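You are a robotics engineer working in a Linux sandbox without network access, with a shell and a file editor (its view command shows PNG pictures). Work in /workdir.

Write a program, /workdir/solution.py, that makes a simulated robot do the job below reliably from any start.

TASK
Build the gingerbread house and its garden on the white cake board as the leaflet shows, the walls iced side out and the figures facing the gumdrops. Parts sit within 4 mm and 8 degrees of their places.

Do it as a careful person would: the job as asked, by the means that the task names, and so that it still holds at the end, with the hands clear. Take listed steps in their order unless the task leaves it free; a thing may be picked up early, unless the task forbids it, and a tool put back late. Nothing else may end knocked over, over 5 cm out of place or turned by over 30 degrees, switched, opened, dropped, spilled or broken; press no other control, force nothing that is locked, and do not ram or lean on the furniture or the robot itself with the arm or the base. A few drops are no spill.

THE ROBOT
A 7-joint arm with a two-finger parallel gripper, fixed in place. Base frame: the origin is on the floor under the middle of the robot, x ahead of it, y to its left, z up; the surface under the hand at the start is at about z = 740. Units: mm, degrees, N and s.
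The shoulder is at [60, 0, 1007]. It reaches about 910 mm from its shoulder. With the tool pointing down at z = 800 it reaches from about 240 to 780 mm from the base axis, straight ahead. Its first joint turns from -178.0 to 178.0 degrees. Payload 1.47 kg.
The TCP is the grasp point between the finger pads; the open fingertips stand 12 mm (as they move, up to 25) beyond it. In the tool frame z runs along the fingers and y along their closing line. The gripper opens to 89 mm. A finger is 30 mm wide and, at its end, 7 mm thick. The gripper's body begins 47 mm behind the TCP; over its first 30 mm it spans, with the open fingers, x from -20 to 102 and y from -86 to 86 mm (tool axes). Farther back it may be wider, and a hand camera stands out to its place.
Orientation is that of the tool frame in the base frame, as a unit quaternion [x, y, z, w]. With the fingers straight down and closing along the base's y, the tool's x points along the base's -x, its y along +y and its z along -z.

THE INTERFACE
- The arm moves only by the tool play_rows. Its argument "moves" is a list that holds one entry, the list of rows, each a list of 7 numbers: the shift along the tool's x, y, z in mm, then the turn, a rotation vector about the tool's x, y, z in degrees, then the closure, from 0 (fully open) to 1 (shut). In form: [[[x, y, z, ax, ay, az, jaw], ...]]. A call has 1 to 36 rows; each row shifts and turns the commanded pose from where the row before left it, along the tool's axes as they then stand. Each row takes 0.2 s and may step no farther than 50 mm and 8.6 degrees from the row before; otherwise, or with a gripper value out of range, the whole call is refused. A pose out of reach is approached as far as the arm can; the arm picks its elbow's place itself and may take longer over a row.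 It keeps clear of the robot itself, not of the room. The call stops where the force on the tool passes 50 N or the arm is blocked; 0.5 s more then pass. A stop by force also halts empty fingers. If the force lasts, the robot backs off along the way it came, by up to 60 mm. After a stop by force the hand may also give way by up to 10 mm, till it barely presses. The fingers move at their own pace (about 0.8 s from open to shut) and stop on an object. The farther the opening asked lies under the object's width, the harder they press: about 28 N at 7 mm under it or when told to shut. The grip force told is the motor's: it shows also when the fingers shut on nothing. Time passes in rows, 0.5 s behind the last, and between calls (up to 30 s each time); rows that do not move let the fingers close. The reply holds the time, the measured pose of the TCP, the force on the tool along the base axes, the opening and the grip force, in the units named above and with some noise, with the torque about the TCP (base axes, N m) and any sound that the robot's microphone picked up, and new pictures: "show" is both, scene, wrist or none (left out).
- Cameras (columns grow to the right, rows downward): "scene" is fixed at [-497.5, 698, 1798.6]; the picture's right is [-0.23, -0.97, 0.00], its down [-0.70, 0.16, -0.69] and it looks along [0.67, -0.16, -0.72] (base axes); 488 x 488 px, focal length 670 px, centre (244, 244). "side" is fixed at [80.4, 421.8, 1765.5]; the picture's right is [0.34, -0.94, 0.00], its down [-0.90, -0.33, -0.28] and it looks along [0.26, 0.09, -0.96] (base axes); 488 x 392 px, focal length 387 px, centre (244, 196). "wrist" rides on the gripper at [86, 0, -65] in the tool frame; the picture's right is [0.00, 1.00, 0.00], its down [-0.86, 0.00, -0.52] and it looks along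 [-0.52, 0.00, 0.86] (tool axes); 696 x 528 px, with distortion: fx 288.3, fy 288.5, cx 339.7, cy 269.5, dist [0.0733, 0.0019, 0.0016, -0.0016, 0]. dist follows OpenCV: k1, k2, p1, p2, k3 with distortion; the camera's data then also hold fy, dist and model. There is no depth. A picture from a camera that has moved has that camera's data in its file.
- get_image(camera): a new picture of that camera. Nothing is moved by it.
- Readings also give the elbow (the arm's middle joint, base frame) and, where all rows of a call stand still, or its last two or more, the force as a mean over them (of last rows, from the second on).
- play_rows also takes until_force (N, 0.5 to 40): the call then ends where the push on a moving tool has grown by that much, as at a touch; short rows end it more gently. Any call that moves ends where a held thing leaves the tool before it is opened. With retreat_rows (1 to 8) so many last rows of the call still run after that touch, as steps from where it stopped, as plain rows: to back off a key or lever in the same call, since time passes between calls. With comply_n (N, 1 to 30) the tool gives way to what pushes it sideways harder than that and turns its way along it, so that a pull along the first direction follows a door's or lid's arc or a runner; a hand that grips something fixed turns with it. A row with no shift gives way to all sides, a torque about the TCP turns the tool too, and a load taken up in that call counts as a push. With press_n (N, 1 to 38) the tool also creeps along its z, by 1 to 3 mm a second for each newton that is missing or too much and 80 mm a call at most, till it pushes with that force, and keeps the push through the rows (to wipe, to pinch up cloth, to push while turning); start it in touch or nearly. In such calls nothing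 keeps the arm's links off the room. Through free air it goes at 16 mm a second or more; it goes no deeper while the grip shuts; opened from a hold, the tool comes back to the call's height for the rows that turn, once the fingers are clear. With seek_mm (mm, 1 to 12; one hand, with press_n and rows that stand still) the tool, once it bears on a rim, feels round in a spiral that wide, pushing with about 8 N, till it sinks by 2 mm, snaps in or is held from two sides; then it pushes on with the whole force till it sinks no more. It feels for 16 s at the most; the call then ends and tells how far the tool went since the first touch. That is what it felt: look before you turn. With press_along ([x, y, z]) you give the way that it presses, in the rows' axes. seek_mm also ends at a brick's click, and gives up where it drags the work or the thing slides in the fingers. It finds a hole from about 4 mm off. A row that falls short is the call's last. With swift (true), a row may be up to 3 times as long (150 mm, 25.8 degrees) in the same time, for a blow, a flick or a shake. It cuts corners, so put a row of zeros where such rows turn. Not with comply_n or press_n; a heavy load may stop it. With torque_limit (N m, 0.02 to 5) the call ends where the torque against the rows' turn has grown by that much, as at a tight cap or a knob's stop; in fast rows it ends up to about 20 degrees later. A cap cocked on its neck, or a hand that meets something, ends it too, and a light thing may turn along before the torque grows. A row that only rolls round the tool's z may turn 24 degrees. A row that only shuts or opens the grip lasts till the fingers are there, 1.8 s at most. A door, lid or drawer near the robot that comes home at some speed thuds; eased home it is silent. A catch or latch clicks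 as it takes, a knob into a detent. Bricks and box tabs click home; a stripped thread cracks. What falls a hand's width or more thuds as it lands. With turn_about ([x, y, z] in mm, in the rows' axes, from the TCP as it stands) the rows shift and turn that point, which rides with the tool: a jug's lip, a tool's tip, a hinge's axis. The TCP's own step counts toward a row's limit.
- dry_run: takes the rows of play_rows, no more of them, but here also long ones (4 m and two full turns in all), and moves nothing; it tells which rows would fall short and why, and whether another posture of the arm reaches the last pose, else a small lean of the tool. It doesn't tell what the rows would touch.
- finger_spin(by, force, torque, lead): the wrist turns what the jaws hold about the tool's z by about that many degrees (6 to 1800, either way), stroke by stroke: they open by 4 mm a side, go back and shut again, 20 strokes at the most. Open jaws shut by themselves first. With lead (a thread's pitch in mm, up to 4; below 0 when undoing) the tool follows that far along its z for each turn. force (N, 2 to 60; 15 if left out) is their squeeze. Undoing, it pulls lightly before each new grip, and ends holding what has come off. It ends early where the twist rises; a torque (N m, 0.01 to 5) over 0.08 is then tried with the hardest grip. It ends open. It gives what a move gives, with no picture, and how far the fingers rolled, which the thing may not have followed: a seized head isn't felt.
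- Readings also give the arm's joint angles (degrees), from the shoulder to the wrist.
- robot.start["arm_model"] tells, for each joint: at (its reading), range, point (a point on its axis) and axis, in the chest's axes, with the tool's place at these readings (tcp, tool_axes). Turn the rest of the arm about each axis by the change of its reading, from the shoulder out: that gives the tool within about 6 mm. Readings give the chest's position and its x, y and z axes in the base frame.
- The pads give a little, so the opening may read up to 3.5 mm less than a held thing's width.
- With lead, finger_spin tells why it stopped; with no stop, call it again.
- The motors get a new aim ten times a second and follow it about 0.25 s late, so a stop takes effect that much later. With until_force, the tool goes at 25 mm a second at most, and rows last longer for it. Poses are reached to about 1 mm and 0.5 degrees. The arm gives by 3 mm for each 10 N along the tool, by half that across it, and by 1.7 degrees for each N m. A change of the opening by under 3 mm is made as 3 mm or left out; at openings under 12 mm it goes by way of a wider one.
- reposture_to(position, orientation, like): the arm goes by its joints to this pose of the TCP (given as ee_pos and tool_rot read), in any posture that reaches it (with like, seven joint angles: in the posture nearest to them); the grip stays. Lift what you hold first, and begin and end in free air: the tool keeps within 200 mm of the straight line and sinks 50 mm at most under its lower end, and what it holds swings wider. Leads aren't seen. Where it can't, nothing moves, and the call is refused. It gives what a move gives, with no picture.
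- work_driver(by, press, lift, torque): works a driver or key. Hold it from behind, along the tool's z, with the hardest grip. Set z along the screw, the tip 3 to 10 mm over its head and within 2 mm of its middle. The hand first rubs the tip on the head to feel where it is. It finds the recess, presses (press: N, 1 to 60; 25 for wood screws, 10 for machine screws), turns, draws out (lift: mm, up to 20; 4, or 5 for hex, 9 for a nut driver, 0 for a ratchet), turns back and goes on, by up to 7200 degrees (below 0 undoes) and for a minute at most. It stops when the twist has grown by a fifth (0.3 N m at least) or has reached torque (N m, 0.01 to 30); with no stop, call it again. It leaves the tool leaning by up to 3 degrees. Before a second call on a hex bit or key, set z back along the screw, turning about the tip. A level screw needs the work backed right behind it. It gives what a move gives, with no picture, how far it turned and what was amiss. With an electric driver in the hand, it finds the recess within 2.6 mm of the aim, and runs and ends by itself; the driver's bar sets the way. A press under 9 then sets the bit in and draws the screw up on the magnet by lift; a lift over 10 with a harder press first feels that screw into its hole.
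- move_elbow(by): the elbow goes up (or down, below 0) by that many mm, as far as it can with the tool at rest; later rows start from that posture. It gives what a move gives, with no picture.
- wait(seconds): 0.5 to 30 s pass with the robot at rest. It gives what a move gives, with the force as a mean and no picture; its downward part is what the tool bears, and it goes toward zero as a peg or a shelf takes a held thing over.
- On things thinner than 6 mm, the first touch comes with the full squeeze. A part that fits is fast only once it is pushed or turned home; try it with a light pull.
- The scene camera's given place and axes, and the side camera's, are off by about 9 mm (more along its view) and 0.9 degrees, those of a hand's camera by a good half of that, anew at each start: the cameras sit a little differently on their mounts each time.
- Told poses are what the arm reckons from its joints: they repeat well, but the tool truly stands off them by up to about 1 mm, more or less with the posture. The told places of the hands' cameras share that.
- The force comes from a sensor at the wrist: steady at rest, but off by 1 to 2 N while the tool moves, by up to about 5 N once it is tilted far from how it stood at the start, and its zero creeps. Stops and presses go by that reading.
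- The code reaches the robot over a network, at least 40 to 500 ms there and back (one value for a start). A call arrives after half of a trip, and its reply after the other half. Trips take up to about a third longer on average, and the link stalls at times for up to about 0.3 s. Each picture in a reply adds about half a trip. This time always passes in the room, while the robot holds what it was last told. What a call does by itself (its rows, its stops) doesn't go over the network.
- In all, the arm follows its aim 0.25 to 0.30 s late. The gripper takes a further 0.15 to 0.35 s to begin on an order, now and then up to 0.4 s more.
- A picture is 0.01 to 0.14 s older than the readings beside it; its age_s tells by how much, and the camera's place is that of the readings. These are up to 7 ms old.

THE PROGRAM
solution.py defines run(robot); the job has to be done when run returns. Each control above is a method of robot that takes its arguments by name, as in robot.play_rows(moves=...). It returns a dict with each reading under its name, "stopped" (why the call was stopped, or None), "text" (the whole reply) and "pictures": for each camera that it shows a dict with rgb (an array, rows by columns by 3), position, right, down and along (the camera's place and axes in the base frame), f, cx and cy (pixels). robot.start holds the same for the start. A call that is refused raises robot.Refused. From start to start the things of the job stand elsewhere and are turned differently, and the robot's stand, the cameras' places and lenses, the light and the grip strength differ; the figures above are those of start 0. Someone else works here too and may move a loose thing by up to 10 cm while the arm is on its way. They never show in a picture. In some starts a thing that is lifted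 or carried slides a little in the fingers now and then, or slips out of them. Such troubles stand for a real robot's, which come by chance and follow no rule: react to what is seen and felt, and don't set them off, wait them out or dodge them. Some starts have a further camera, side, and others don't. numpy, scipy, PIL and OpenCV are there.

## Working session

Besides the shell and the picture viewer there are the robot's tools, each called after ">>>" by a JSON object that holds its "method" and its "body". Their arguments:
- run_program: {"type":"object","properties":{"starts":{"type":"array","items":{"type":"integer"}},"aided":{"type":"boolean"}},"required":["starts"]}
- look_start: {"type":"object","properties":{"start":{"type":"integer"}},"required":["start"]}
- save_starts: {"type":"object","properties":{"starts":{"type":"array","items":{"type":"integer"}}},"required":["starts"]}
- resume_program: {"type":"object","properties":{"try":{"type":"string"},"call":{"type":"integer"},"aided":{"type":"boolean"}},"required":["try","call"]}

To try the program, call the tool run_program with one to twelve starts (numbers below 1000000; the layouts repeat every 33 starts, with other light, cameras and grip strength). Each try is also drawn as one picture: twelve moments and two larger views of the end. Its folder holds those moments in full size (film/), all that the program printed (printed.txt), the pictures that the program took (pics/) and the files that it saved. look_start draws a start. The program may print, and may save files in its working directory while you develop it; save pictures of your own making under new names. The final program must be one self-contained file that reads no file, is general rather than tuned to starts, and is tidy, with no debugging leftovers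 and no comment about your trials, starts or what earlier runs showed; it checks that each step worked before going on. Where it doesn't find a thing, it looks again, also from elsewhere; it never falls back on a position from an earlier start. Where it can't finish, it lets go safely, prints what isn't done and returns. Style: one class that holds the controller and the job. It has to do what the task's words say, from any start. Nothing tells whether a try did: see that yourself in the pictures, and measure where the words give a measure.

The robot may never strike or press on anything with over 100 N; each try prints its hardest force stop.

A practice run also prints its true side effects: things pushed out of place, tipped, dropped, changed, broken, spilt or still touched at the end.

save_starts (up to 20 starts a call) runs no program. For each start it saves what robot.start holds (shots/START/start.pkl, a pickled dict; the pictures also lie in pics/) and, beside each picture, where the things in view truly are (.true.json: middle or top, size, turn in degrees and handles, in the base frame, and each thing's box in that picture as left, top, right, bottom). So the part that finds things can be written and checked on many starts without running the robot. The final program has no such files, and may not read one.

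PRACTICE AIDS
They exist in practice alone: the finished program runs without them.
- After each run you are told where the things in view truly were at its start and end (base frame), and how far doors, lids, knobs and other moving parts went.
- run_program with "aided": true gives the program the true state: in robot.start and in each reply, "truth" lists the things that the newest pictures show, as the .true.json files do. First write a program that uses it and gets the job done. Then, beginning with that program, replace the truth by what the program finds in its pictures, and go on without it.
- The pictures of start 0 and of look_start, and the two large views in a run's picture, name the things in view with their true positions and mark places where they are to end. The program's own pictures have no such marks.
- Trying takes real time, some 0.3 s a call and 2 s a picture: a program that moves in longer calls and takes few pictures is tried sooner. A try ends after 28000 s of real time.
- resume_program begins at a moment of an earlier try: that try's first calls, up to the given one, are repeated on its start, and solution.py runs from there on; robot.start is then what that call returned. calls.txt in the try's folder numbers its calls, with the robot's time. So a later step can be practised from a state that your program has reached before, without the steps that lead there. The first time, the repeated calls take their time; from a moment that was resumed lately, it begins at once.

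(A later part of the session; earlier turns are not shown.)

```bash
cd /workdir && sed -n 1,400p src/c_job.py
```

```text
    def relocate(self, stand):
        """Looks for the board, the rack or the tray around its last place."""
        views = []
        for attempt in range(4):
            views.append(self.look(stand.pose[:3, 3], 330, earlier=views))
            if attempt:
                riders = [(part, inv(stand.pose) @ part.pose) for part in self.known() if part.on is stand]
                around = level(stand.pose)
                for part, _ in riders:
                    part.pose = None
                T, score = self.search(stand, views, around, 140, np.arange(-36, 37, 2), 4, (9, 9, 1.5, 0, 0, 5))
                for part, seat in riders:
                    self.put(part, stand.pose @ seat)
                self.log("relocate", stand.name, (inv(stand.pose) @ T)[:3, 3], score)  #D
                if score > 0.35:
                    self.put(stand, T)
                    self.put(stand, self.fit(stand, views, (3, 3, 1.5, 0, 0, 2))[0])
                    return views
        raise RuntimeError(f"the {stand.name} was not found again")

    def refresh(self, stand, views, limit=9.0):
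        """Corrects the pose of a plate by up to `limit` from close views. False if it is not where it was."""
        T, score = self.fit(stand, views, (1.5, 1.5, 0.8, 0.05, 0.05, 0.4), level(stand.pose), reach=8)
        self.log("  refresh", stand.name, (inv(stand.pose) @ T)[:3, 3], spin(inv(stand.pose) @ T), score)  #D
        there = score > 0.5 and norm((T - stand.pose)[:3, 3]) < limit
        if there:
            self.put(stand, level(T))
        return there

    def refit(self, thing, views, slack, start):
        """Fits a part that should be near this pose; a biscuit may also lean in its slot."""
        fits = [self.fit(thing, views, slack, start, 4 if thing.kind == "gumdrop" else 10)]
        if thing.kind == "biscuit" and fits[0][1] < 0.7:
            fits += [self.fit(thing, views, slack, start @ pose(rx=lean), 10) for lean in (-6, 6)]
        return max(fits, key=lambda result: result[1])

    @staticmethod
    def beside(plate, point):
        """How far the point lies outside the plate's rim."""
        return max(abs(carry(inv(plate.pose), point)[:2]) - plate.shape.corners[2, :2])

    # ------------------------------------------------------------ finding the loose parts

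    def ground(self, origin, direction, height):
        """Where a ray comes down to this height above the plates, or above the table beside them."""
        point = origin + direction * (self.table + 16 + height - origin[2]) / direction[2]
        if any(self.beside(plate, point) < 0 for plate in (self.board, self.rack, self.tray)):
            return point
        return origin + direction * (self.table + height - origin[2]) / direction[2]

    def spot(self, thing, views):
        """Places that look like this gumdrop, this slab's knob or this stick's stripes; the likeliest first."""
        paint, height, size = {"ginger": ("red", 15, 430), "candy": ("red", 6, 70)}.get(thing.paint, (thing.paint, 10, 340))
        places = []
        for view in views:
            mask = sum(stencil(view, other.shape.solids, other.pose) for other in self.known(thing) if other.kind != "base")
            for pixel, area, roundness in blobs(view, paint, cv2.dilate(mask, np.ones((5, 5)))):
                sight = rays(view, pixel)[0]
                if sight[2] < -0.3:
                    point = self.ground(view.pose[:3, 3], sight, height)
                    depth, lean = (point - view.pose[:3, 3]) @ view.pose[:3, 2], sight @ view.pose[:3, 2]
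                    odd = abs(np.log(area * (depth / view.lens[0, 0]) ** 2 * lean / size))
                    if odd < 1.3:
                        places.append((point, roundness * np.exp(-odd ** 2) * sight[2] ** 2))
        ranked = []
        while places:
            best = max(places, key=lambda place: place[1])[0]
            ranked.append((sum(weight for point, weight in places if norm(point - best) < 28), best))
            places = [place for place in places if norm(place[0] - best) >= 28]
        self.log("  spots", thing.name, [(round(w, 2), carry(inv(self.board.pose), p).round()) for w, p in sorted(ranked, key=lambda place: -place[0])[:4]])  #D
        return [point for _, point in sorted(ranked, key=lambda place: -place[0])]

    def fit_slab(self, thing, views, near):
        T, score = max((self.search(thing, views, pose(*(knob - 15 * UP)), 20, range(0, 180, 4), 2, (6, 6, 8, 12, 12, 6))
                        for knob in (near, triangulate(views, "red", near))), key=lambda result: result[1])

        def icing(T):
            return sum(np.sum(likeness(read(view, pixels[None])[0], "white")[framed(view, pixels) & framed(view, pixels[::-1])])
                       for view in views for pixels in [project(view, carry(T, SCALLOPS))])

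        self.log("  slab", thing.name, T[:3, 3], bearing(T[:3, 0]), angle(T[:3, 2], UP), score, icing(T) - icing(T @ pose(rz=180)))  #D
        return max(T, T @ pose(rz=180), key=icing), score

    def fit_gumdrop(self, thing, views, near):
        centre = triangulate(views, thing.paint, near)
        leans = [(0, 0), (180, 0), *itertools.product([90], range(0, 360, 45)), *itertools.product([45, 135], range(0, 360, 90))]
        fits = [self.fit(thing, views, HANDLING["gumdrop"].slack, pose(*centre, rz=side) @ pose(ry=lean), 8) for lean, side in leans]
        T, score = max(fits, key=lambda result: result[1])
        self.log("  gumdrop", thing.name, carry(inv(self.board.pose), T[:3, 3]), "axis", self.board.pose[:3, :3].T @ T[:3, 2], score, "next", max([s for U, s in fits if angle(U[:3, 2], T[:3, 2]) > 25] + [0]))  #D
        return self.fit(thing, views, HANDLING["gumdrop"].slack, T, 3)

    def fit_stick(self, thing, views, near):
        """Fits a stick that lies or stands near this point, on the table or on a plate, or is in a seat there."""
        poses = [stand.pose @ seat for stand, seat in self.seats(thing) if norm((stand.pose @ seat)[:2, 3] - near[:2]) < 60]
        for height in (self.table, self.table + 16):
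            lying = pose(*near[:2], height + 6, ry=90 * (thing.kind == "post"))
            poses += self.sweep(thing, views, lying, 80, range(0, 180, 4), 2)[:3]
            poses += self.sweep(thing, views, pose(*near[:2], height), 60, [0], 2) if thing.kind == "post" else []
        fits = [self.fit(thing, views, HANDLING[thing.kind].slack, T) for T in poses]
        self.log("  stick", [(carry(inv(self.board.pose) @ T, thing.shape.middle).round(), round(s, 2)) for T, s in sorted(fits, key=lambda r: -r[1])[:2]])  #D
        return max(fits, key=lambda result: result[1])

    def identify(self, thing, point):
        """Takes close looks at a place; if the slab, stick or gumdrop is there, notes its pose and gives the views."""
        fitter, distance = {"slab": (self.fit_slab, 170), "gumdrop": (self.fit_gumdrop, 120)}.get(
            thing.kind, (self.fit_stick, 160))
        views = []
        across = downward(bearing(point - self.shoulder) + np.clip(self.twist(self.aim), -75, 75))[:3, 1]
        across *= np.sign(across @ (self.aim[:3, 3] - point))
        for toward in (UP + 0.7 * across, UP - 0.7 * across, UP):
            views.append(self.look(point, distance, toward, earlier=views, thing=thing))
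            if len(views) > 1:
                T, score = fitter(thing, views, point)
                if score > 0.55:
                    thing.on = None
                    self.put(thing, T)
                    return views
        return None

    def map_loose_parts(self):
        """Notes roughly where the slabs and the gumdrops lie, so that the hand keeps off them."""
        views = [self.look(carry(self.tray.pose, (x, y, 0)), 300) for x, y in ((-130, 60), (-90, -110), (110, -90), (110, 90))]
        self.refresh(self.tray, views)
        loose = [part for part in self.parts if part.kind in ("slab", "gumdrop") and not part.done]
        for part in loose:
            part.on = None
            self.put(part, None)
        for part in loose:
            if part.kind == "slab":
                fits = (self.fit_slab(part, views, point) for point in self.spot(part, views)[:4])
                self.put(part, next((T for T, score in fits if score > 0.5), None))
            else:
                self.put(part, next((pose(*point) for point in self.spot(part, views)), None))

    def find(self, thing):
        """Looks for a part that is not where it was thought to be."""
        self.log("FIND", thing.name)  #D
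        last = self.tray.pose[:3, 3] if thing.low is None else self.ground((thing.low + thing.high) / 2, -UP, 0)
        thing.on = None
        self.put(thing, None)
        if thing.kind == "biscuit":
            thing.on, seat = min(self.seats(thing), key=lambda pair: norm((pair[0].pose @ pair[1])[:3, 3] - last))
            self.put(thing, thing.on.pose @ seat)
            self.relocate(thing.on)
            return
        tried = []
        for place in [last] + [carry(self.tray.pose, (x, y, 0)) for x, y in (
                (-140, 60), (-140, -110), (60, -150), (160, -60), (160, 100), (0, 150), (-300, -130), (-300, 150), (-460, 0))]:
            for point in self.spot(thing, [self.look(place, 260)])[:2]:
                if all(norm(point - other) > 20 for other in tried):
                    tried.append(point)
                    if self.identify(thing, point):
                        return
        raise RuntimeError("it was not found")

    # ------------------------------------------------------------ planning a move

    def grasps(self, thing):
        """(cost, tool pose in the thing's frame) of the ways to take hold of it."""
        tip = fingertip(HANDLING[thing.kind].width)
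        if thing.kind == "gumdrop":
            axis = thing.pose[:3, 2]
            sides = [bearing(plate.pose[:3, 0]) + side for plate, step in ((self.board, 15), (self.tray, 90))
                     for side in range(0, 360, step)]
            sides += [bearing(axis), bearing(-axis)] if abs(axis[2]) < 0.98 else []
            for side, (pitch, shift), depth in itertools.product(sides, GUMDROP_HOLDS, (3.5, 6)):
                grasp = inv(thing.pose) @ at(thing.pose[:3, 3], downward(side, pitch)) @ pose(shift, 0, depth - tip)
                yield abs(pitch) / 20 + abs(shift) / 8 + (6 - depth) / 4 + 8 * abs(grasp[2, 1]), grasp
            return
        if thing.kind == "post" and abs(thing.pose[2, 2]) < 0.5:
            # The lower corners of the fingers take a lying post near one end, so that it can be stood up.
            for end, pitch, along in itertools.product((1, -1), (0, -40, -30, 35, 42, 50, 57), (21, 12)):
                corner = self.middle(thing) + end * along * thing.pose[:3, 2]
                corner[2] = max(corner[2] - 5, self.ground(corner, -UP, 1.3)[2])
                lean = downward(bearing(-end * thing.pose[:3, 2]) + 180 * (pitch < 0), pitch)
                yield (21 - along) / 6, inv(thing.pose) @ at(corner, lean) @ pose(math.copysign(16, pitch), 0, -tip)
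            return
        top = thing.shape.corners[:, 2].max()
        pinch, sides, pitches, shifts = {"biscuit": (top * 0.88 - 6, (0, 180), range(-50, 51, 5), (0,)),
                                         "post": (47, range(0, 360, 15), range(-30, 41, 10), (0,)),
                                         "ridge": (12, (0, 180), (0, -20, 20, -35, 35), (0, -9, 9, -18, 18)),
                                         "slab": (23.5, range(0, 360, 30), (0, -15, 15, -25, 25), (0,))}[thing.kind]
        for side, pitch, shift in itertools.product(sides, pitches, shifts):
            grasp = pose(shift, 0, pinch) @ downward(side, pitch) @ pose(z=15 - tip)
            if thing.kind in ("slab", "ridge"):
                grasp = grasp @ pose(x=-pitch / 4)
                corners = carry(grasp, [(-15, 0, tip), (15, 0, tip)])
                grasp = pose(z=pinch - 15 - corners[:, 2].min()) @ grasp
            yield abs(pitch) / (6 if thing.kind in ("slab", "ridge") else 12) + abs(shift) / 9, grasp

    @staticmethod
    def turnings(grasp):
        """The ways to set down a gumdrop that is held so: cost, the hand's pitch, and the height of its middle.

        The first way puts it into its dimple. The others put it on the tray, where it falls on its base if it is
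        nearly upright, and on its side otherwise."""
        across, lean = abs(grasp[2, 1]), np.degrees(np.arctan2(grasp[2, 0], -grasp[2, 2]))
        pitches = np.array([lean, lean, -30, -20, -10, 0, 20, 35, 45, 60])
        down = np.outer(np.cos(np.radians(pitches)), grasp[:3, 2]) - np.outer(np.sin(np.radians(pitches)), grasp[:3, 0])
        tilts = np.degrees(np.arccos(np.clip(-down[:, 2], -1, 1)))
        resting = np.append(6.5, (down[1:] @ GUMDROP.corners.T).max(1))
        heights = np.maximum(resting, 1.4 + (down @ carry(grasp, [(x, 0, 25) for x in (-16, 16)]).T).max(1))
        costs = np.where(tilts < 27, 15 + tilts / 5, np.where(abs(tilts - 92) < 32, 30 + abs(tilts - 90) / 10, 45))
        costs[0] = 0
        if across > 0.3:
            costs = np.append(np.inf, np.full(9, 36 if across > 0.95 else 44))
        drops = heights - resting
        allowed = (abs(pitches - 15) < 48) & (drops < [2.5] + [6] * 9)
        return np.where(allowed, costs + drops / 2 + abs(pitches) / 30, np.inf), pitches, heights

    def seats(self, thing):
        """(stand, seat) of the thing's place on the board, and of the empty slots and holes off it that would take it."""
        others = [other for other in self.known(self.held) if other.shape is thing.shape]
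        seats = [(getattr(self, stand), seat) for _, form, stand, seat, _ in STEPS if form is thing.shape and stand]
        return [(self.board, thing.goal)] + [(stand, seat) for stand, seat in seats if all(
            norm(self.middle(other) - carry(stand.pose @ seat, thing.shape.middle)) > 10 for other in others)]

    def free_spots(self, thing):
        """Two places on the tray where the thing can lie clear of the others, and is easy to take again."""
        spots = carry(self.tray.pose, [(x, y, 0) for x in (-60, -10, 40) for y in (-15, 25, 65)])
        others = [self.middle(other) for other in self.known(thing) if other.kind != "base"]
        return sorted(spots, key=lambda p: self.strain(at(p, downward(bearing(p), 0, 30))) * 8
                      + norm(p - self.tray.pose[:3, 3]) / 4 - min(80, norm(others - p, axis=1).min()))[:2]

    def targets(self, thing, grasp):
        """(cost, target) of the poses in which a thing that is held so may be let go.

        Those off the board are stops on the way, where the hand takes a new hold."""
        targets = []
        if thing.kind == "gumdrop":
            spots = self.free_spots(thing)
            ready = all(part.done for part in self.parts if part.kind != "gumdrop")
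            dimple = [carry(self.board.pose, (*thing.goal[:2, 3], 0))] * ready
            for way, (cost, pitch, height) in enumerate(zip(*self.turnings(grasp))):
                places = [] if cost == np.inf else spots if way else dimple
                for (rank, spot), side in itertools.product(enumerate(places), range(0, 360, 15)):
                    T = at(spot + height * UP, downward(bearing(self.board.pose[:3, 0]) + side, pitch) @ inv(grasp))
                    awkward = 4 * abs(T[:3, 2] @ unit(spot - self.shoulder)) if cost >= 30 else 0
                    targets.append((cost + rank / 2 + awkward, Record(pose=T, stand=self.tray if way else self.board)))
        elif thing.kind == "post" and abs(grasp[2, 2]) < 0.25:
            for spot, side in itertools.product(self.free_spots(thing), range(0, 360, 15)):
                T = downward(side) @ inv(grasp)
                T = pose(*(spot + 6 * UP - carry(T, thing.shape.middle))) @ T
                targets.append((30 + 4 * abs(T[:3, 2] @ unit(spot - self.shoulder)), Record(pose=T, stand=self.tray)))
        else:
            turns = {"post": range(0, 360, 15), "ridge": (0, 180)}.get(thing.kind, (0,))
            over = END_FOR_END if thing.kind == "post" and grasp[2, 2] > 0 else np.eye(4)
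            for (stand, seat), turn in itertools.product(self.seats(thing), turns):
                T = stand.pose @ seat @ pose(rz=turn) @ over
                cost = 30 * (thing.misses > 1) if stand is self.board else 8 + norm(T[:2, 3] - self.shoulder[:2]) / 100
                targets.append((cost, Record(pose=T, stand=stand)))
        return targets

    @staticmethod
    def backed_off(thing, T, distance=55):
        """The tool pose T, this far back along the way that the fingers come in."""
        return pose(z=distance) @ T if thing.kind == "gumdrop" else T @ pose(z=-distance)

    def opening(self, thing, grasp):
        if thing.kind == "gumdrop":
            return np.ptp(thing.shape.corners @ grasp[:3, 1]) + 8
        return HANDLING[thing.kind].opening

    def effort(self, thing, T, gap):
        """The cost of having the open hand at T, on its way there and back."""
        cost = self.strain(T)
        for distance, needed in ((0, 1.0), (14, 1.0), (32, 2.0), (55, 7.0)):
            if cost < np.inf:
                room = self.clearance(self.backed_off(thing, T, distance), gap, (thing,))
                cost += np.inf if room < needed else 3 / room
        if cost < np.inf:
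            cost += self.strain(self.backed_off(thing, T)) / 2 + self.strain(pose(z=14) @ T) / 2
        return cost

    def choose_target(self, thing, grasp):
        gap = self.opening(thing, grasp)
        return cheapest([(cost + norm(spin(inv(self.aim) @ target.pose @ grasp)) / 300 * (thing is self.held), target)
                         for cost, target in self.targets(thing, grasp)],
                        lambda target: self.effort(thing, target.pose @ grasp, gap), 1.5)

    def choose_grasp(self, thing):
        """The best way to take the thing, counting the work of putting it down; None if the hand can't get at it."""
        def surcharge(grasp):
            cost = self.effort(thing, thing.pose @ grasp, self.opening(thing, grasp))
            if cost == np.inf or thing.kind == "gumdrop":
                return cost
            key = tuple(np.round(inv(grasp)[:3, 2 if thing.kind == "post" else 0:], 1).ravel())
            if key not in placing:
                placing[key] = self.choose_target(thing, grasp)[0]
            return cost + placing[key]

        placing = {}
        options = [(cost + norm(spin(inv(self.aim) @ thing.pose @ grasp)) / 150
                    + (self.turnings(grasp)[0].min() if thing.kind == "gumdrop" else 0), grasp)
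                   for cost, grasp in self.grasps(thing)]
        cost, grasp = cheapest(options, surcharge, 1.5)
        if grasp is not None: self.log("  grasp", thing.name, cost, "side", wrap(side_of(thing.pose @ grasp) - bearing(self.board.pose[:3, 0])), "tilt", angle((thing.pose @ grasp)[:3, 2], -UP), "span", self.posture(thing.pose @ grasp).span, "room", self.clearance(thing.pose @ grasp, self.opening(thing, grasp), (thing,)), inv(grasp)[:3, 3], self.turnings(grasp)[0].min() if thing.kind == "gumdrop" else "")  #D
        return grasp

    def make_room(self, thing):
        """Frees a part that lies in a tight spot, or takes up a gumdrop that is in the hand's way to a stick."""
        if self.tray_pulls < 2 and 0 < self.beside(self.tray, self.middle(thing)) < 30:
            return self.draw_tray(thing)
        if thing.kind == "gumdrop":
            return self.nudge(thing)
        distances = {norm(self.middle(other) - self.middle(thing)): other
                     for other in self.known() if other.kind == "gumdrop" and not other.done}
        if thing.paint != "candy" or min(distances, default=np.inf) > 60:
            raise RuntimeError("the hand can't get at it")
        self.pick(distances[min(distances)])

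    def plan_push(self, thing, heading, length):
        """The cost and the two ends of the best stroke that pushes a gumdrop so with the tips of the shut fingers."""
        way = pose(*self.ground(thing.pose[:3, 3], -UP, 2), rz=heading)
        strokes = []
        for sign, pitch, roll, aside in itertools.product((1, -1), (0, -15, 15), (0, 20, 35, 45), (0, -5, 5, -10, 10)):
            T = downward(-90 * sign, pitch, roll * sign) @ pose(z=-fingertip(0))
            tips = carry(T, rectangle(0, 0, 30, 14, fingertip(0)))
            stroke = [way @ pose(x - tips[:, 0].max(), aside, -tips[:, 2].min()) @ T for x in (-14, length - 9.5)]
            strokes.append((abs(pitch) / 10 + roll / 40 + abs(aside) / 5 + sum(map(self.strain, stroke)), stroke))

        def surcharge(stroke):
            start, end = stroke
            room = min(*(self.clearance(pose(z=z) @ start, 0) for z in (0, 12, 30, 55)), self.clearance(end, 0, (thing,)))
            return 3 / room if room > 0.8 else np.inf

        return cheapest(strokes, surcharge)

    def nudge(self, thing):
        """Pushes a gumdrop a little way, to where the hand can take it."""
        here = thing.pose
        hulls = [faces for other in self.known(thing) for faces in other.hulls]
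        options = []
        for heading, length in itertools.product(range(0, 360, 15), (22, 40)):
            track = np.insert(here[:3, 3] + np.outer(np.linspace(8, length, 4), pose(rz=heading)[:3, 0]), 3, 1, axis=1)
            room = np.min([(track @ faces.T).max(axis=1) for faces in hulls], axis=0)
            if room.min() > 7:
                cost, stroke = self.plan_push(thing, heading, length)
                options.append((cost + length / 10 - min(30, room[-1]) / 3, (stroke, at(track[-1, :3], here))))

        def surcharge(option):
            self.put(thing, option[1])
            return np.inf if self.choose_grasp(thing) is None else 0

        _, best = cheapest(options, surcharge)
        self.put(thing, here)
        if best is None:
            raise RuntimeError("the hand can't get at it")
        (start, end), there = best
        self.log("  NUDGE", (end - start)[:3, 3] @ self.board.pose[:3, :3], angle(start[:3, 2], -UP), self.strain(start), self.clearance(start, 0))  #D
        self.gap = 0
        self.travel(self.backed_off(thing, start))
        if self.move(start, step=3.5, until_force=1.5) and self.move(end, step=2.5, until_force=3):
            self.put(thing, there)
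        self.log("  nudged", (self.tool - start)[:3, 3], self.reply["stopped"])  #D
        self.move(self.backed_off(thing, self.aim), step=12)

    def draw_tray(self, thing):
        """Draws the tray a little away from the thing, by one of its blocks."""
        holds = [self.tray.pose @ pose(x, -71, 2.5) @ downward(side) @ pose(z=-fingertip(10))
                 for x in (0, -80) for side in (90, 270)]
        _, T = cheapest([(0, T) for T in holds], lambda T: self.effort(self.tray, T, 26))
        if T is None:
            raise RuntimeError("the hand can't get at it")
        x, y = carry(inv(self.tray.pose), self.middle(thing))[:2] / self.tray.shape.corners[2, :2]
        pull = pose(*(-20 * (self.tray.pose[:3, 0] * np.sign(x) if abs(x) > abs(y) else self.tray.pose[:3, 1] * np.sign(y))))
        self.log("  PULL", pull[:3, 3])  #D
        self.gap = 26
        self.travel(self.backed_off(self.tray, T))
        self.tray_pulls += 1
        if self.move(T, step=4, until_force=2.5):
            self.set_gap(6.5)
            self.move(pull @ T, step=2.5, until_force=15)
            self.log("  pulled", (self.tool - T)[:3, 3], self.reply["grip_force"], self.reply["wrist_force"])  #D
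            self.put(self.tray, pose(*(self.tool - T)[:2, 3]) @ self.tray.pose)
            self.set_gap(26)
        self.move(self.backed_off(self.tray, self.aim), step=15)
        self.map_loose_parts()

    # ------------------------------------------------------------ picking

    def settle(self, T, point, tolerance, axes=np.eye(4)):
        """Goes to the tool pose T, with a point of the tool frame within the tolerances along the axes.

        The motors go by coarse steps, so the hand rocks a little about the point until they happen to suit."""
        for k in range(8):
            self.move(T @ about(point, pose(rx=0.5 * np.sin(2.4 * k), ry=0.5 * np.cos(2.4 * k) * bool(k))))
            error = (carry(self.tool, point) - carry(T, point)) @ axes[:3, :3]
            if norm(error / tolerance) < 1 + k / 8:
                break
        return error

    def measure(self, thing):
        """Looks at the thing from the side and from where the hand will go in. Gives the grasp, or None."""
        if thing.kind == "gumdrop":
            self.gap = HANDLING["gumdrop"].opening
            views = self.identify(thing, thing.pose[:3, 3])
            if views is None:
                return self.find(thing)
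```

```bash
cd /workdir && sed -n 401,800p src/c_job.py; cat src/z_debug.py
```

```text
            for plate in (self.board, self.tray):
                if self.beside(plate, thing.pose[:3, 3]) < 50 and not self.refresh(plate, views):
                    self.relocate(plate)
        grasp = self.choose_grasp(thing)
        if grasp is None:
            return self.make_room(thing)
        self.gap = self.opening(thing, grasp)
        if thing.kind != "gumdrop":
            above, middle = self.backed_off(thing, thing.pose @ grasp), self.middle(thing)
            across = above[:3, 1] * math.copysign(1, above[:3, 1] @ (self.shoulder - middle))
            views = [self.look(middle, 115 + 0.6 * thing.shape.radius, UP + across, above, thing=thing)]
            if thing.on is not None and not self.refresh(thing.on, views):
                self.relocate(thing.on)
                return None
        views.append(self.view_from(self.backed_off(thing, thing.pose @ grasp)))
        handling = HANDLING[thing.kind]
        T, score = self.refit(thing, views, handling.slack, thing.pose)
        last = thing.paint != "candy" and self.match(thing, T, views[-1], 2)
        self.log("  measure", thing.name, T[:3, 3], (inv(thing.pose) @ T)[:3, 3], spin(inv(thing.pose) @ T), score, last and (last.hits / last.count, last.count))  #D
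        if score < handling.sure or (last and last.hits < 0.6 * handling.sure * last.count - 3):
            return self.find(thing)
        if thing.kind == "slab" and is_red(views[-1], carry(T, circle(0, 0, 5, 22))).mean() < 0.5:
            return self.find(thing)
        if thing.kind == "gumdrop":
            grasp = inv(T) @ pose(*(T - thing.pose)[:3, 3]) @ thing.pose @ grasp
        self.put(thing, T)
        return grasp

    def grip(self, thing):
        """Closes softly on the thing. The grip force scatters, so a weak hold is let go and tried again."""
        handling, opening = HANDLING[thing.kind], self.gap
        squeeze = handling.squeeze
        for attempt in range(8):
            self.set_gap(squeeze)
            force = self.reply["grip_force"]
            self.log("  grip", squeeze, self.reply["finger_gap"], force)  #D
            if force >= handling.firm * (1 if attempt < 4 else 0.7):
                return True
            if force < 0.4 and attempt >= 2:
                break
            self.set_gap(min(opening, handling.width + 12))
            if thing.kind != "biscuit":
                squeeze = max(squeeze - 0.5, handling.squeeze - 1)
        self.set_gap(opening)
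        return False

    def pick(self, thing):
        """Takes hold of the thing, if it is found where it should be."""
        if thing.pose is None:
            self.find(thing)
        grasp = self.measure(thing)
        if grasp is None:
            return
        T = thing.pose @ grasp
        if thing.kind == "biscuit":
            # Shutting the empty fingers zeroes their drift, which is more than a biscuit can bear.
            self.set_gap(0)
            self.set_gap(self.opening(thing, grasp))
        self.move(self.backed_off(thing, T, 42), rest=0)
        self.move(T, step=3.5, until_force=2.5)
        self.log("  down", (inv(T) @ self.tool)[:3, 3], self.reply["stopped"], self.reply["wrist_force"])  #D
        short = norm((T - self.tool)[:3, 3])
        if self.reply["stopped"] and short < 3.5:
            T = self.backed_off(thing, T, short + 0.5)
        if short < 3.5:
            self.settle(T, (0, 0, 0), (1.2, 0.8, 0.6 if thing.kind == "ridge" else 1.2), T)
        if short >= 3.5 or not self.grip(thing):
            self.trouble = "the fingers did not get hold of it"
            self.move(self.backed_off(thing, T), step=15)
            return self.find(thing)
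        if thing.kind == "gumdrop" and abs(grasp[2, 1]) < 0.3:
            grasp = swing(UP - grasp[2, 1] * grasp[:3, 1], UP) @ grasp
            off = inv(self.tool) @ T
        else:
            off = inv(self.tool) @ thing.pose @ grasp
        self.held, self.hold = thing, pose(off[0, 3], 0, off[2, 3], ry=spin(off)[1]) @ inv(grasp)
        if thing.kind == "post" and thing.on is None:
            self.hold = self.hold @ END_FOR_END if grasp[2, 2] > 0 else self.hold
            thing.misses = 1

    def lift(self):
        self.held.on = None
        self.move(pose(z=14) @ self.aim, step=4, rest=0)
        self.log("  lifted", self.reply["grip_force"], self.reply["wrist_force"])  #D

    # ------------------------------------------------------------ placing

    def check_hold(self, view):
        """Compares the held thing with a picture, and notes how it has slid in the fingers."""
        thing = self.held
        pads = view.tool @ pose(z=12)
        still, expected = self.fit(thing, [view], (0.3, 0.3, 0.3, 0.25, 0.3, 0.25), reach=3, axes=pads)
        slid, score = self.fit(thing, [view], (0.6 if thing.kind == "post" else 3, 0.3, 3, 0.3, 3, 0.3), reach=14, axes=pads)
        D = inv(pads) @ slid @ inv(thing.pose) @ pads; E = inv(pads) @ still @ inv(thing.pose) @ pads  #D
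        self.log("  hold", expected, E[:3, 3], spin(E), "loose", score, D[:3, 3], spin(D), self.reply["grip_force"])  #D
        steady = score < max(expected + 0.15, 0.4)
        if not steady: self.log("SLID")  #D
        if not steady or thing.kind == "post":
            self.put(thing, still if steady else slid)
            self.hold = inv(view.tool) @ thing.pose
        return steady

    def bring(self, T, **options):
        """Moves the held thing to the pose T."""
        return self.move(T @ inv(self.hold), **options)

    def easiest(self, *poses):
        """The number of the pose of the held thing that suits the arm best and leaves the hand most room."""
        tools = [T @ inv(self.hold) for T in poses]
        return int(np.argmin([self.strain(T) - self.clearance(T, self.gap) / 10 for T in tools]))

    def press_home(self, target):
        """Lowers the held thing, which is in its slot or hole, to the bottom."""
        for force in (1.2, 1.8):
            if self.bring(target @ pose(z=-0.8), step=1.0, until_force=force, rest=0):
                break
            if (inv(target) @ self.held.pose)[2, 3] < 2:
                break
        self.log("  seated", (inv(target) @ self.held.pose)[:3, 3], self.reply["stopped"] and "STOP", self.reply["wrist_force"])  #D
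        if (inv(target) @ self.held.pose)[2, 3] > 2.5:
            raise RuntimeError("it does not go home")

    def square_up(self, target):
        """Stands the held post or biscuit on the flat beside its seat. That rights it and tells how far it has slid."""
        thing, stand = self.held, target.stand
        foot = thing.shape.corners[thing.shape.corners[:, 2] == 0]
        rims = carry(stand.pose, stand.shape.edges[:, 0])
        load = carry(self.hold, thing.shape.edges[::3, 0])

        def surcharge(T):
            corners, tool = carry(T, foot), pose(z=10) @ T @ inv(self.hold)
            flat = norm(corners[:, None] - rims, axis=2).min() > 10.5 and self.beside(stand, T[:3, 3]) < 0
            return self.strain(tool) if flat and self.clearance(tool, self.gap, load=load) > 7 else np.inf

        top = at((*target.pose[:2, 3], stand.pose[2, 3]), target.pose)
        _, T = cheapest([(np.hypot(x, y) / 20, top @ pose(x, y)) for x in range(-24, 25, 8) for y in range(-40, 41, 8)
                         if abs(y) > 12], surcharge)
        if T is not None:
            self.travel(pose(z=14) @ T @ inv(self.hold))
            if not self.bring(pose(z=-9) @ T, step=1.0, until_force=1.5, rest=0):
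                self.log("  squared", (inv(T) @ thing.pose)[:3, 3], (inv(stand.pose) @ T)[:3, 3])  #D
                self.hold = inv(self.tool) @ at((*thing.pose[:2, 3], T[2, 3]), thing.pose)
            self.move(pose(z=14) @ self.aim, step=4)

    def feel_in(self, T, point, depth, play, tries):
        """Lowers a point of the held thing by `depth` under the rim, which it meets at the pose T.

        The point has this much play along T's x and y. Where it meets the rim, the likeliest spot left is tried."""
        shifts = np.mgrid[-3:3.1:0.2, -3:3.1:0.2].reshape(2, -1).T
        odds = 1 / (1 + np.sum((shifts / (0.5 + self.held.misses)) ** 2, axis=1)) ** 2
        fits = np.exp(-np.sum(((shifts[:, None] - shifts) / play) ** 4, axis=2))
        axes, rim_height = level(T), carry(T, point)[2]
        if not self.bring(pose(z=3) @ T, step=2.5, until_force=1.5, rest=0):
            raise RuntimeError("it caught on the way down")
        for attempt in range(tries):
            shift = shifts[np.argmax(fits @ odds - 1e-4 * norm(shifts, axis=1))]
            above = pose(*(axes[:3, :2] @ shift + 2.5 * UP)) @ T
            error = self.settle(above @ inv(self.hold), carry(self.hold, point), (*np.multiply(play, 0.4), 2), axes)
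            free = self.move(pose(z=-2.5 - depth) @ self.aim, step=0.7, until_force=0.9, rest=0)
            sunk = rim_height - carry(self.held.pose, point)[2]
            self.log("  peck", shift, shift + error[:2], sunk, "free" if free else "STOP", self.reply["wrist_force"])  #D
            if free or sunk > 2.3:
                return pose(*(axes[:3, :2] @ (shift + error[:2])))
            odds *= 1 - 0.93 * np.exp(-np.sum(((shifts - shift - error[:2]) / play) ** 4, axis=1))
            self.move(pose(z=3) @ self.aim, step=3, rest=0)
        raise RuntimeError("it does not go in")

    def insert(self, target):
        """Sets the held post or biscuit into its hole or slot.

        A gable or a figure goes in by one corner, which then slides to the end of the slot."""
        thing = self.held
        if thing.kind == "post" or thing.shape is WALL:
            play = (0.55, 0.55) if thing.kind == "post" else (1.1, 0.8)
            self.press_home(self.feel_in(target @ pose(z=10), (0, 0, 0), 4.5, play, 9 if thing.kind == "post" else 4) @ target)
            return
        half = thing.shape.corners[0, 0]
        tilt, depth = (4, 5.5) if thing.shape is GABLE else (10, 3.5)

        def cornered(end, along, height, tilt):
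            return target @ pose(end * along, 0, height) @ about((end * half, 0, 0), pose(ry=end * tilt))

        end = (1, -1)[self.easiest(*(cornered(end, 0, 5, tilt) for end in (1, -1)))]
        doubt = 2 + 2 * min(thing.misses, 2)
        target = self.feel_in(cornered(end, -1 - doubt, 10, tilt), (end * half, 0, 0), depth, (9, 0.8), 3) @ target
        way = [cornered(end, doubt, 10 - depth, tilt), cornered(end, doubt, 8.5 - depth, tilt / 2),
               cornered(end, doubt - 0.5, 3.5, 0)]
        steps = [T @ inv(self.hold) for T in way]
        free = self.play(self.path(steps, 1.5, 1.2), until_force=2.5)
        self.log("  slid in", free, (inv(target) @ thing.pose)[:3, 3], self.reply["wrist_force"])  #D
        self.press_home(target)

    def lay(self, target, up, tolerance):
        """Lowers the held thing along `up` until it rests, or the fingers do."""
        above = pose(*(5 * up)) @ target
        self.bring(above, step=3, until_force=1.5, rest=0)
        self.settle(above @ inv(self.hold), self.hold[:3, 3], (tolerance, tolerance, 2), target)
        self.move(pose(*(-(5.5 if self.held.kind == 'gumdrop' else 7) * up)) @ self.aim, step=0.8, until_force=0.9, rest=0)
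        self.log("  laid", (inv(target) @ self.held.pose)[:3, 3], self.reply["stopped"] and "STOP", self.reply["wrist_force"])  #D

    def hover(self, stand, seat, offset):
        """Holds the thing off its seat, and checks both the hold and the stand in a picture. Gives the seat's pose.

        The camera sees a held biscuit edge-on, so that hold is checked by touch alone."""
        for _ in range(3):
            view = self.view_from(stand.pose @ seat @ offset @ inv(self.hold))
            steady = self.held.kind == "biscuit" or self.check_hold(view)
            if not self.refresh(stand, [view], 1.5):
                self.relocate(stand)
            elif steady:
                break
        return stand.pose @ seat

    def deliver(self, thing):
        """Carries the held thing to its place, or to a stop on the way, and sets it down. Gives its pose and stand."""
        _, target = self.choose_target(thing, inv(self.hold))
        if target is None:
            raise RuntimeError("the hand can't get to its place")
        upright = thing.kind in ("biscuit", "post") and target.pose[2, 2] > 0.9
        if upright and thing.misses:
            self.square_up(target)
        stand = target.stand
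        seat = inv(stand.pose) @ target.pose @ pose(y=2 * (thing.kind == "slab"))
        up = (stand.pose @ seat)[:3, 2] if thing.kind == "slab" else UP
        self.log("  place", thing.name, stand.name, "side", wrap(side_of(target.pose @ inv(self.hold)) - bearing(self.board.pose[:3, 0])), "tilt", angle((target.pose @ inv(self.hold))[:3, 2], -UP), "room", self.clearance(target.pose @ inv(self.hold), 25), "lean", angle(target.pose[:3, 2], UP), target.pose[2, 3])  #D
        if thing.shape is WALL and stand is self.board:
            # A wall passes down between the gables askew, where it has more room.
            entries = [pose(-3.3 * end, 3, 14) @ about((45 * end, 0, 0), pose(rz=-22 * end)) for end in (1, -1)]
            entry = entries[self.easiest(*(target.pose @ entry for entry in entries))]
            T = self.hover(stand, seat, pose(z=104) @ entry)
            if not self.bring(T @ entry, step=3.5, until_force=1.5):
                raise RuntimeError("it caught on the way down")
            self.play(self.path([T @ pose(z=14) @ inv(self.hold)], 4, 4))
        else:
            T = self.hover(stand, seat, pose(*(22 * up @ target.pose[:3, :3])))
        if upright:
            self.insert(T)
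        else:
            self.lay(T, up, 0.6 if stand is self.board or thing.kind == "ridge" else 3)
        return T, stand if upright or stand is self.board or thing.kind == "ridge" else None

    def place(self, thing):
        """Puts the held thing down and checks it. A biscuit that leans in its own slot is only set straight."""
        if thing.on is self.board and thing.kind == "biscuit" and not thing.misses:
            T, stand = self.board.pose @ thing.goal, self.board
            self.press_home(T)
        else:
            self.lift()
            T, stand = self.deliver(thing)
        self.held, thing.misses = None, 0
        self.put(thing, T)
        self.set_gap(self.opening(thing, inv(self.hold)))
        self.move(self.backed_off(thing, self.aim), step=12, rest=2, show="wrist" if stand is self.board else "none")
        thing.on = stand
        if stand is self.board:
            self.put(thing, self.board.pose @ thing.goal)
            self.examine(thing, [self.latest()])

    # ------------------------------------------------------------ checking

    def verdict(self, thing, views):
        """Notes whether the views show the thing well within the allowance, and where it is."""
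        goal, handling = self.board.pose @ thing.goal, HANDLING[thing.kind]
        free = np.sign(handling.slack)
        T, score = self.fit(thing, views, free * (1, 1, 1, 2, 2, 2), goal, 4)
        other = self.refit(thing, views, free * (4, 4, 4, 6, 6, 6), goal)
        self.log("  tight", thing.name, (inv(goal) @ T)[:3, 3], spin(inv(goal) @ T), score, "loose", other[1])  #D
        if other[1] > score + 0.08:
            T, score = other
        off = inv(goal) @ T
        shift, turn = norm(carry(off, thing.shape.middle) - thing.shape.middle), norm(spin(off))
        self.log("  CHECK", thing.name, off[:3, 3], spin(off), score)  #D
        thing.done = score > handling.sure and shift < 3 and turn < 6.5
        self.put(thing, T if score > handling.sure else goal)

    def examine(self, thing, views):
        """Judges a part on the board by these views and a close one, and by another if it seems to be amiss."""
        middle = self.middle(thing)
        outward = middle - carry(self.board.pose, PEAK[:3, 3]) + unit(self.shoulder - middle)
        across = self.aim[:3, 1] * np.sign(self.aim[:3, 1] @ outward)
        for toward in (UP + across, UP + unit(outward * (1, 1, 0))):
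            views = views + [self.look(middle, 115 + 0.6 * thing.shape.radius, toward, earlier=views, thing=thing)]
            self.refresh(self.board, views)
            self.verdict(thing, views)
            if thing.done:
                break

    def inspect(self):
        """Looks the board over from two sides, to see that the parts on it still sit in their places."""
        self.log("== inspect")  #D
        centre, (right, back) = carry(self.board.pose, (0, 10, 20)), self.board.pose[:3, :2].T
        views = []
        for side in (-1, 1):
            views.append(self.look(centre, 240, UP + 0.7 * side * right - 0.4 * back, earlier=views))
        if not self.refresh(self.board, views):
            self.relocate(self.board)
        for part in self.parts:
            if part.done and sum(m.count for view in views if (m := self.match(part, part.pose, view, 2))) > 30:
                self.verdict(part, views)
                if not part.done:
                    self.examine(part, [])

    # ------------------------------------------------------------ the job

    def attempt(self, action, *arguments):
        """Does something that may fail. After a failure the hand draws up out of any tight spot."""
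        try:
            action(*arguments)
            return True
        except (RuntimeError, self.robot.Refused) as error:
            self.trouble = str(error)
            self.log("ERROR", error, [l for l in traceback.format_exc().split("\n") if ", in " in l][-3:])  #D
        with contextlib.suppress(RuntimeError, self.robot.Refused):
            if self.held is not None or self.clearance(self.aim, self.gap) < 20:
                self.move(self.within_reach(pose(z=40) @ self.aim), step=10)
        return False

    def survey(self):
        self.floor, self.gap = self.table + 275, 30
        for stand in (self.board, self.rack, self.tray, self.leaflet, *self.parts):
            self.put(stand, None)
        views = self.find_stands([self.find_board()])
        self.floor = self.table + 60
        self.calibrate(views)
        self.map_loose_parts()

    def assemble(self, thing):
        """Brings a part to its place. That may take several holds, also of what is in the way, and several tries."""
        for attempt in range(8):
            self.log("==", thing.name, attempt)  #D
            if self.held is None:
                self.attempt(self.pick, thing)
            held = self.held
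            if held is not None and not self.attempt(self.place, held):
                held.misses += 1
            if thing.done:
                break

    def complete(self, stage):
        """Does the parts of a stage in their order, and again those that the inspection finds amiss."""
        for _ in range(3):
            for part in stage:
                if not part.done:
                    self.assemble(part)
                if not part.done and (part.kind != "gumdrop" or self.held is not None):
                    return False
            self.attempt(self.inspect)
            if all(part.done for part in stage):
                return True
        return False

    def set_aside(self):
        """Sets the held thing down gently: in the middle of the tray if it can, else where the hand is."""
        T = downward(bearing(self.tray.pose[:3, 3]))
        depth = -carry(T @ self.hold, self.held.shape.corners)[:, 2].min()
        thing = self.held
        self.attempt(self.travel, at(carry(self.tray.pose, (0, 20, depth + 70)), T))
        if self.held is not None:
            self.move(pose(z=self.table - thing.low[2]) @ self.aim, step=3, until_force=1.5)
        self.held = None
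        self.set_gap(self.gap + 20)

    def build(self):
        if any(self.attempt(self.survey) for _ in range(3)):
            all(self.complete(stage) for stage in (self.parts[:4], self.parts[4:6], self.parts[6:]))
        if self.held is not None:
            self.attempt(self.set_aside)
        self.attempt(self.route, self.overhead())
        left = [part.name for part in self.parts if not part.done]
        print(f"Not done: {', '.join(left)}. Last trouble: {self.trouble}." if left else "The house and its garden are built.")


def run(robot):
    try:  #D
        b = Builder(robot); return b.build()  #D
    finally:  #D
        b.dump()  #D
    Builder(robot).build()


import pickle, time, os, traceback  #D
np.set_printoptions(suppress=True, precision=2, linewidth=220, legacy="1.25")  #D
def _log(self, *a):  #D
    print(f"[{self.calls} {self.reply['time']:.0f}s]", *[round(float(x), 2) if isinstance(x, (float, np.floating)) else x for x in a], file=open('log.txt', 'a'))  #D
    if a[0] == "==" and self.held is None: self.kept.append(dict(time=self.reply["time"], what=a[1:], aim=self.aim.tolist(), gap=self.gap, lens=self.lens_error.tolist(), gains=self.gains["wrist"].tolist(), table=self.table, pulls=self.tray_pulls, shoulder=self.shoulder.tolist(), things=[(None if t.pose is None else t.pose.tolist(), t.on and t.on.name, t.done) for t in self.things]))  #D
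def _extra(self):  #D
    return [l for l in self.reply['text'].split('\n') if l.split(':')[0] not in ('time','ee_pos','tool_rot','wrist_force','moment','finger_gap','grip_force','joint angles','elbow','chest position','chest axes','mean force',"joints allow a turn about the tool's z of")]  #D
def _draw(self, thing, T, found, x, score):  #D
    self.fits.append(dict(call=self.calls, name=thing.name, T=T, x=x, score=score, views=[dict(number=m.view.number, camera=m.view.camera, pose=m.view.pose, lens=m.view.lens, dist=m.view.dist, tool=m.view.tool, gap=m.view.gap, count=m.count, pixels=m.pixels.astype('f4'), model=project(m.view, carry(T, outline(thing.shape.edges, T, m.view)[:, 0])).astype('f4')) for m in found]))  #D
def _dump(self):  #D
    pickle.dump(dict(fits=self.fits, gains=self.gains, lens_error=self.lens_error, kept=self.kept, trail=self.trail, things={t.name: t.pose for t in self.things}), open('dump.pkl', 'wb'))  #D
    print("cpu", round(time.process_time() - _t0), "calls", self.calls, "shots", self.shots)  #D
def _watch(self):  #D
    self.trail.append((self.calls, self.reply["time"], self.tool, self.reply["joint angles"], self.reply["wrist_force"], self.reply["grip_force"], self.reply["finger_gap"], self.held and self.held.name, self.hold, self.reply.get("truth")))  #D
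    truth = self.reply.get("truth")  #D
    if truth and self.held is not None and self.held.kind != "gumdrop" and self.reply.get("pictures"):  #D
        things = truth["things"] if isinstance(truth, dict) else truth  #D
        mid = self.middle(self.held); t = min(things, key=lambda t: norm(t["centre"] - mid))  #D
        self.log("    truth", t["name"], (t["centre"] - mid) @ self.tool[:3, :3])  #D
Builder.watch, Builder.trail = _watch, []  #D
Builder.log, Builder.extra, Builder.draw, Builder.dump, Builder.calls, Builder.shots, Builder.fits, Builder.kept = _log, _extra, _draw, _dump, 0, 0, [], []  #D
_t0 = time.process_time()  #D
Builder.counts = {}  #D
```

```bash
cd /workdir && grep -c "x_drop\|DROP" solution.py; tail -5 solution.py; cat lg.sh; ls; cp -r src src_028
```

```text
5
        self.log("    truth", t["name"], (t["centre"] - mid) @ self.tool[:3, :3])  #D
Builder.watch, Builder.trail = _watch, []  #D
Builder.log, Builder.extra, Builder.draw, Builder.dump, Builder.calls, Builder.shots, Builder.fits, Builder.kept = _log, _extra, _draw, _dump, 0, 0, [], []  #D
_t0 = time.process_time()  #D
Builder.counts = {}  #D
#!/bin/bash
# lg.sh run from to
grep -v -E "spots|  down|  grip|lifted|refresh|white|guesses" runs/$1*/log.txt | sed -E 's/  +/ /g; s/\[ /[/g; s/File "solution.py", //g' | cut -c1-${4:-150} | sed -n "${2:-1},${3:-999}p"
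base.py
build.py
dev.py
ed.py
fit.py
he6.npy
inspect2.py
inspect_starts.py
lg.sh
pics
rep.py
runs
shots
show.py
solution.py
src
src_020
src_021
src_023
start0
t1.py
t10.py
t11.py
t12.py
t13.py
t14.py
t15.py
t16.py
t17.py
t18.py
t19.py
t2.py
t20.py
t21.py
t22.py
t23.py
t24.py
t25.py
t26.py
t27.py
t28.py
t29.py
t3.py
t30.py
t31.py
t32.py
t33.py
t34.py
t35.py
t36.py
t37.py
t38.py
t39.py
t4.py
t40.py
t41.py
t5.py
t6.py
t7.py
t8.py
t9.py
v
```

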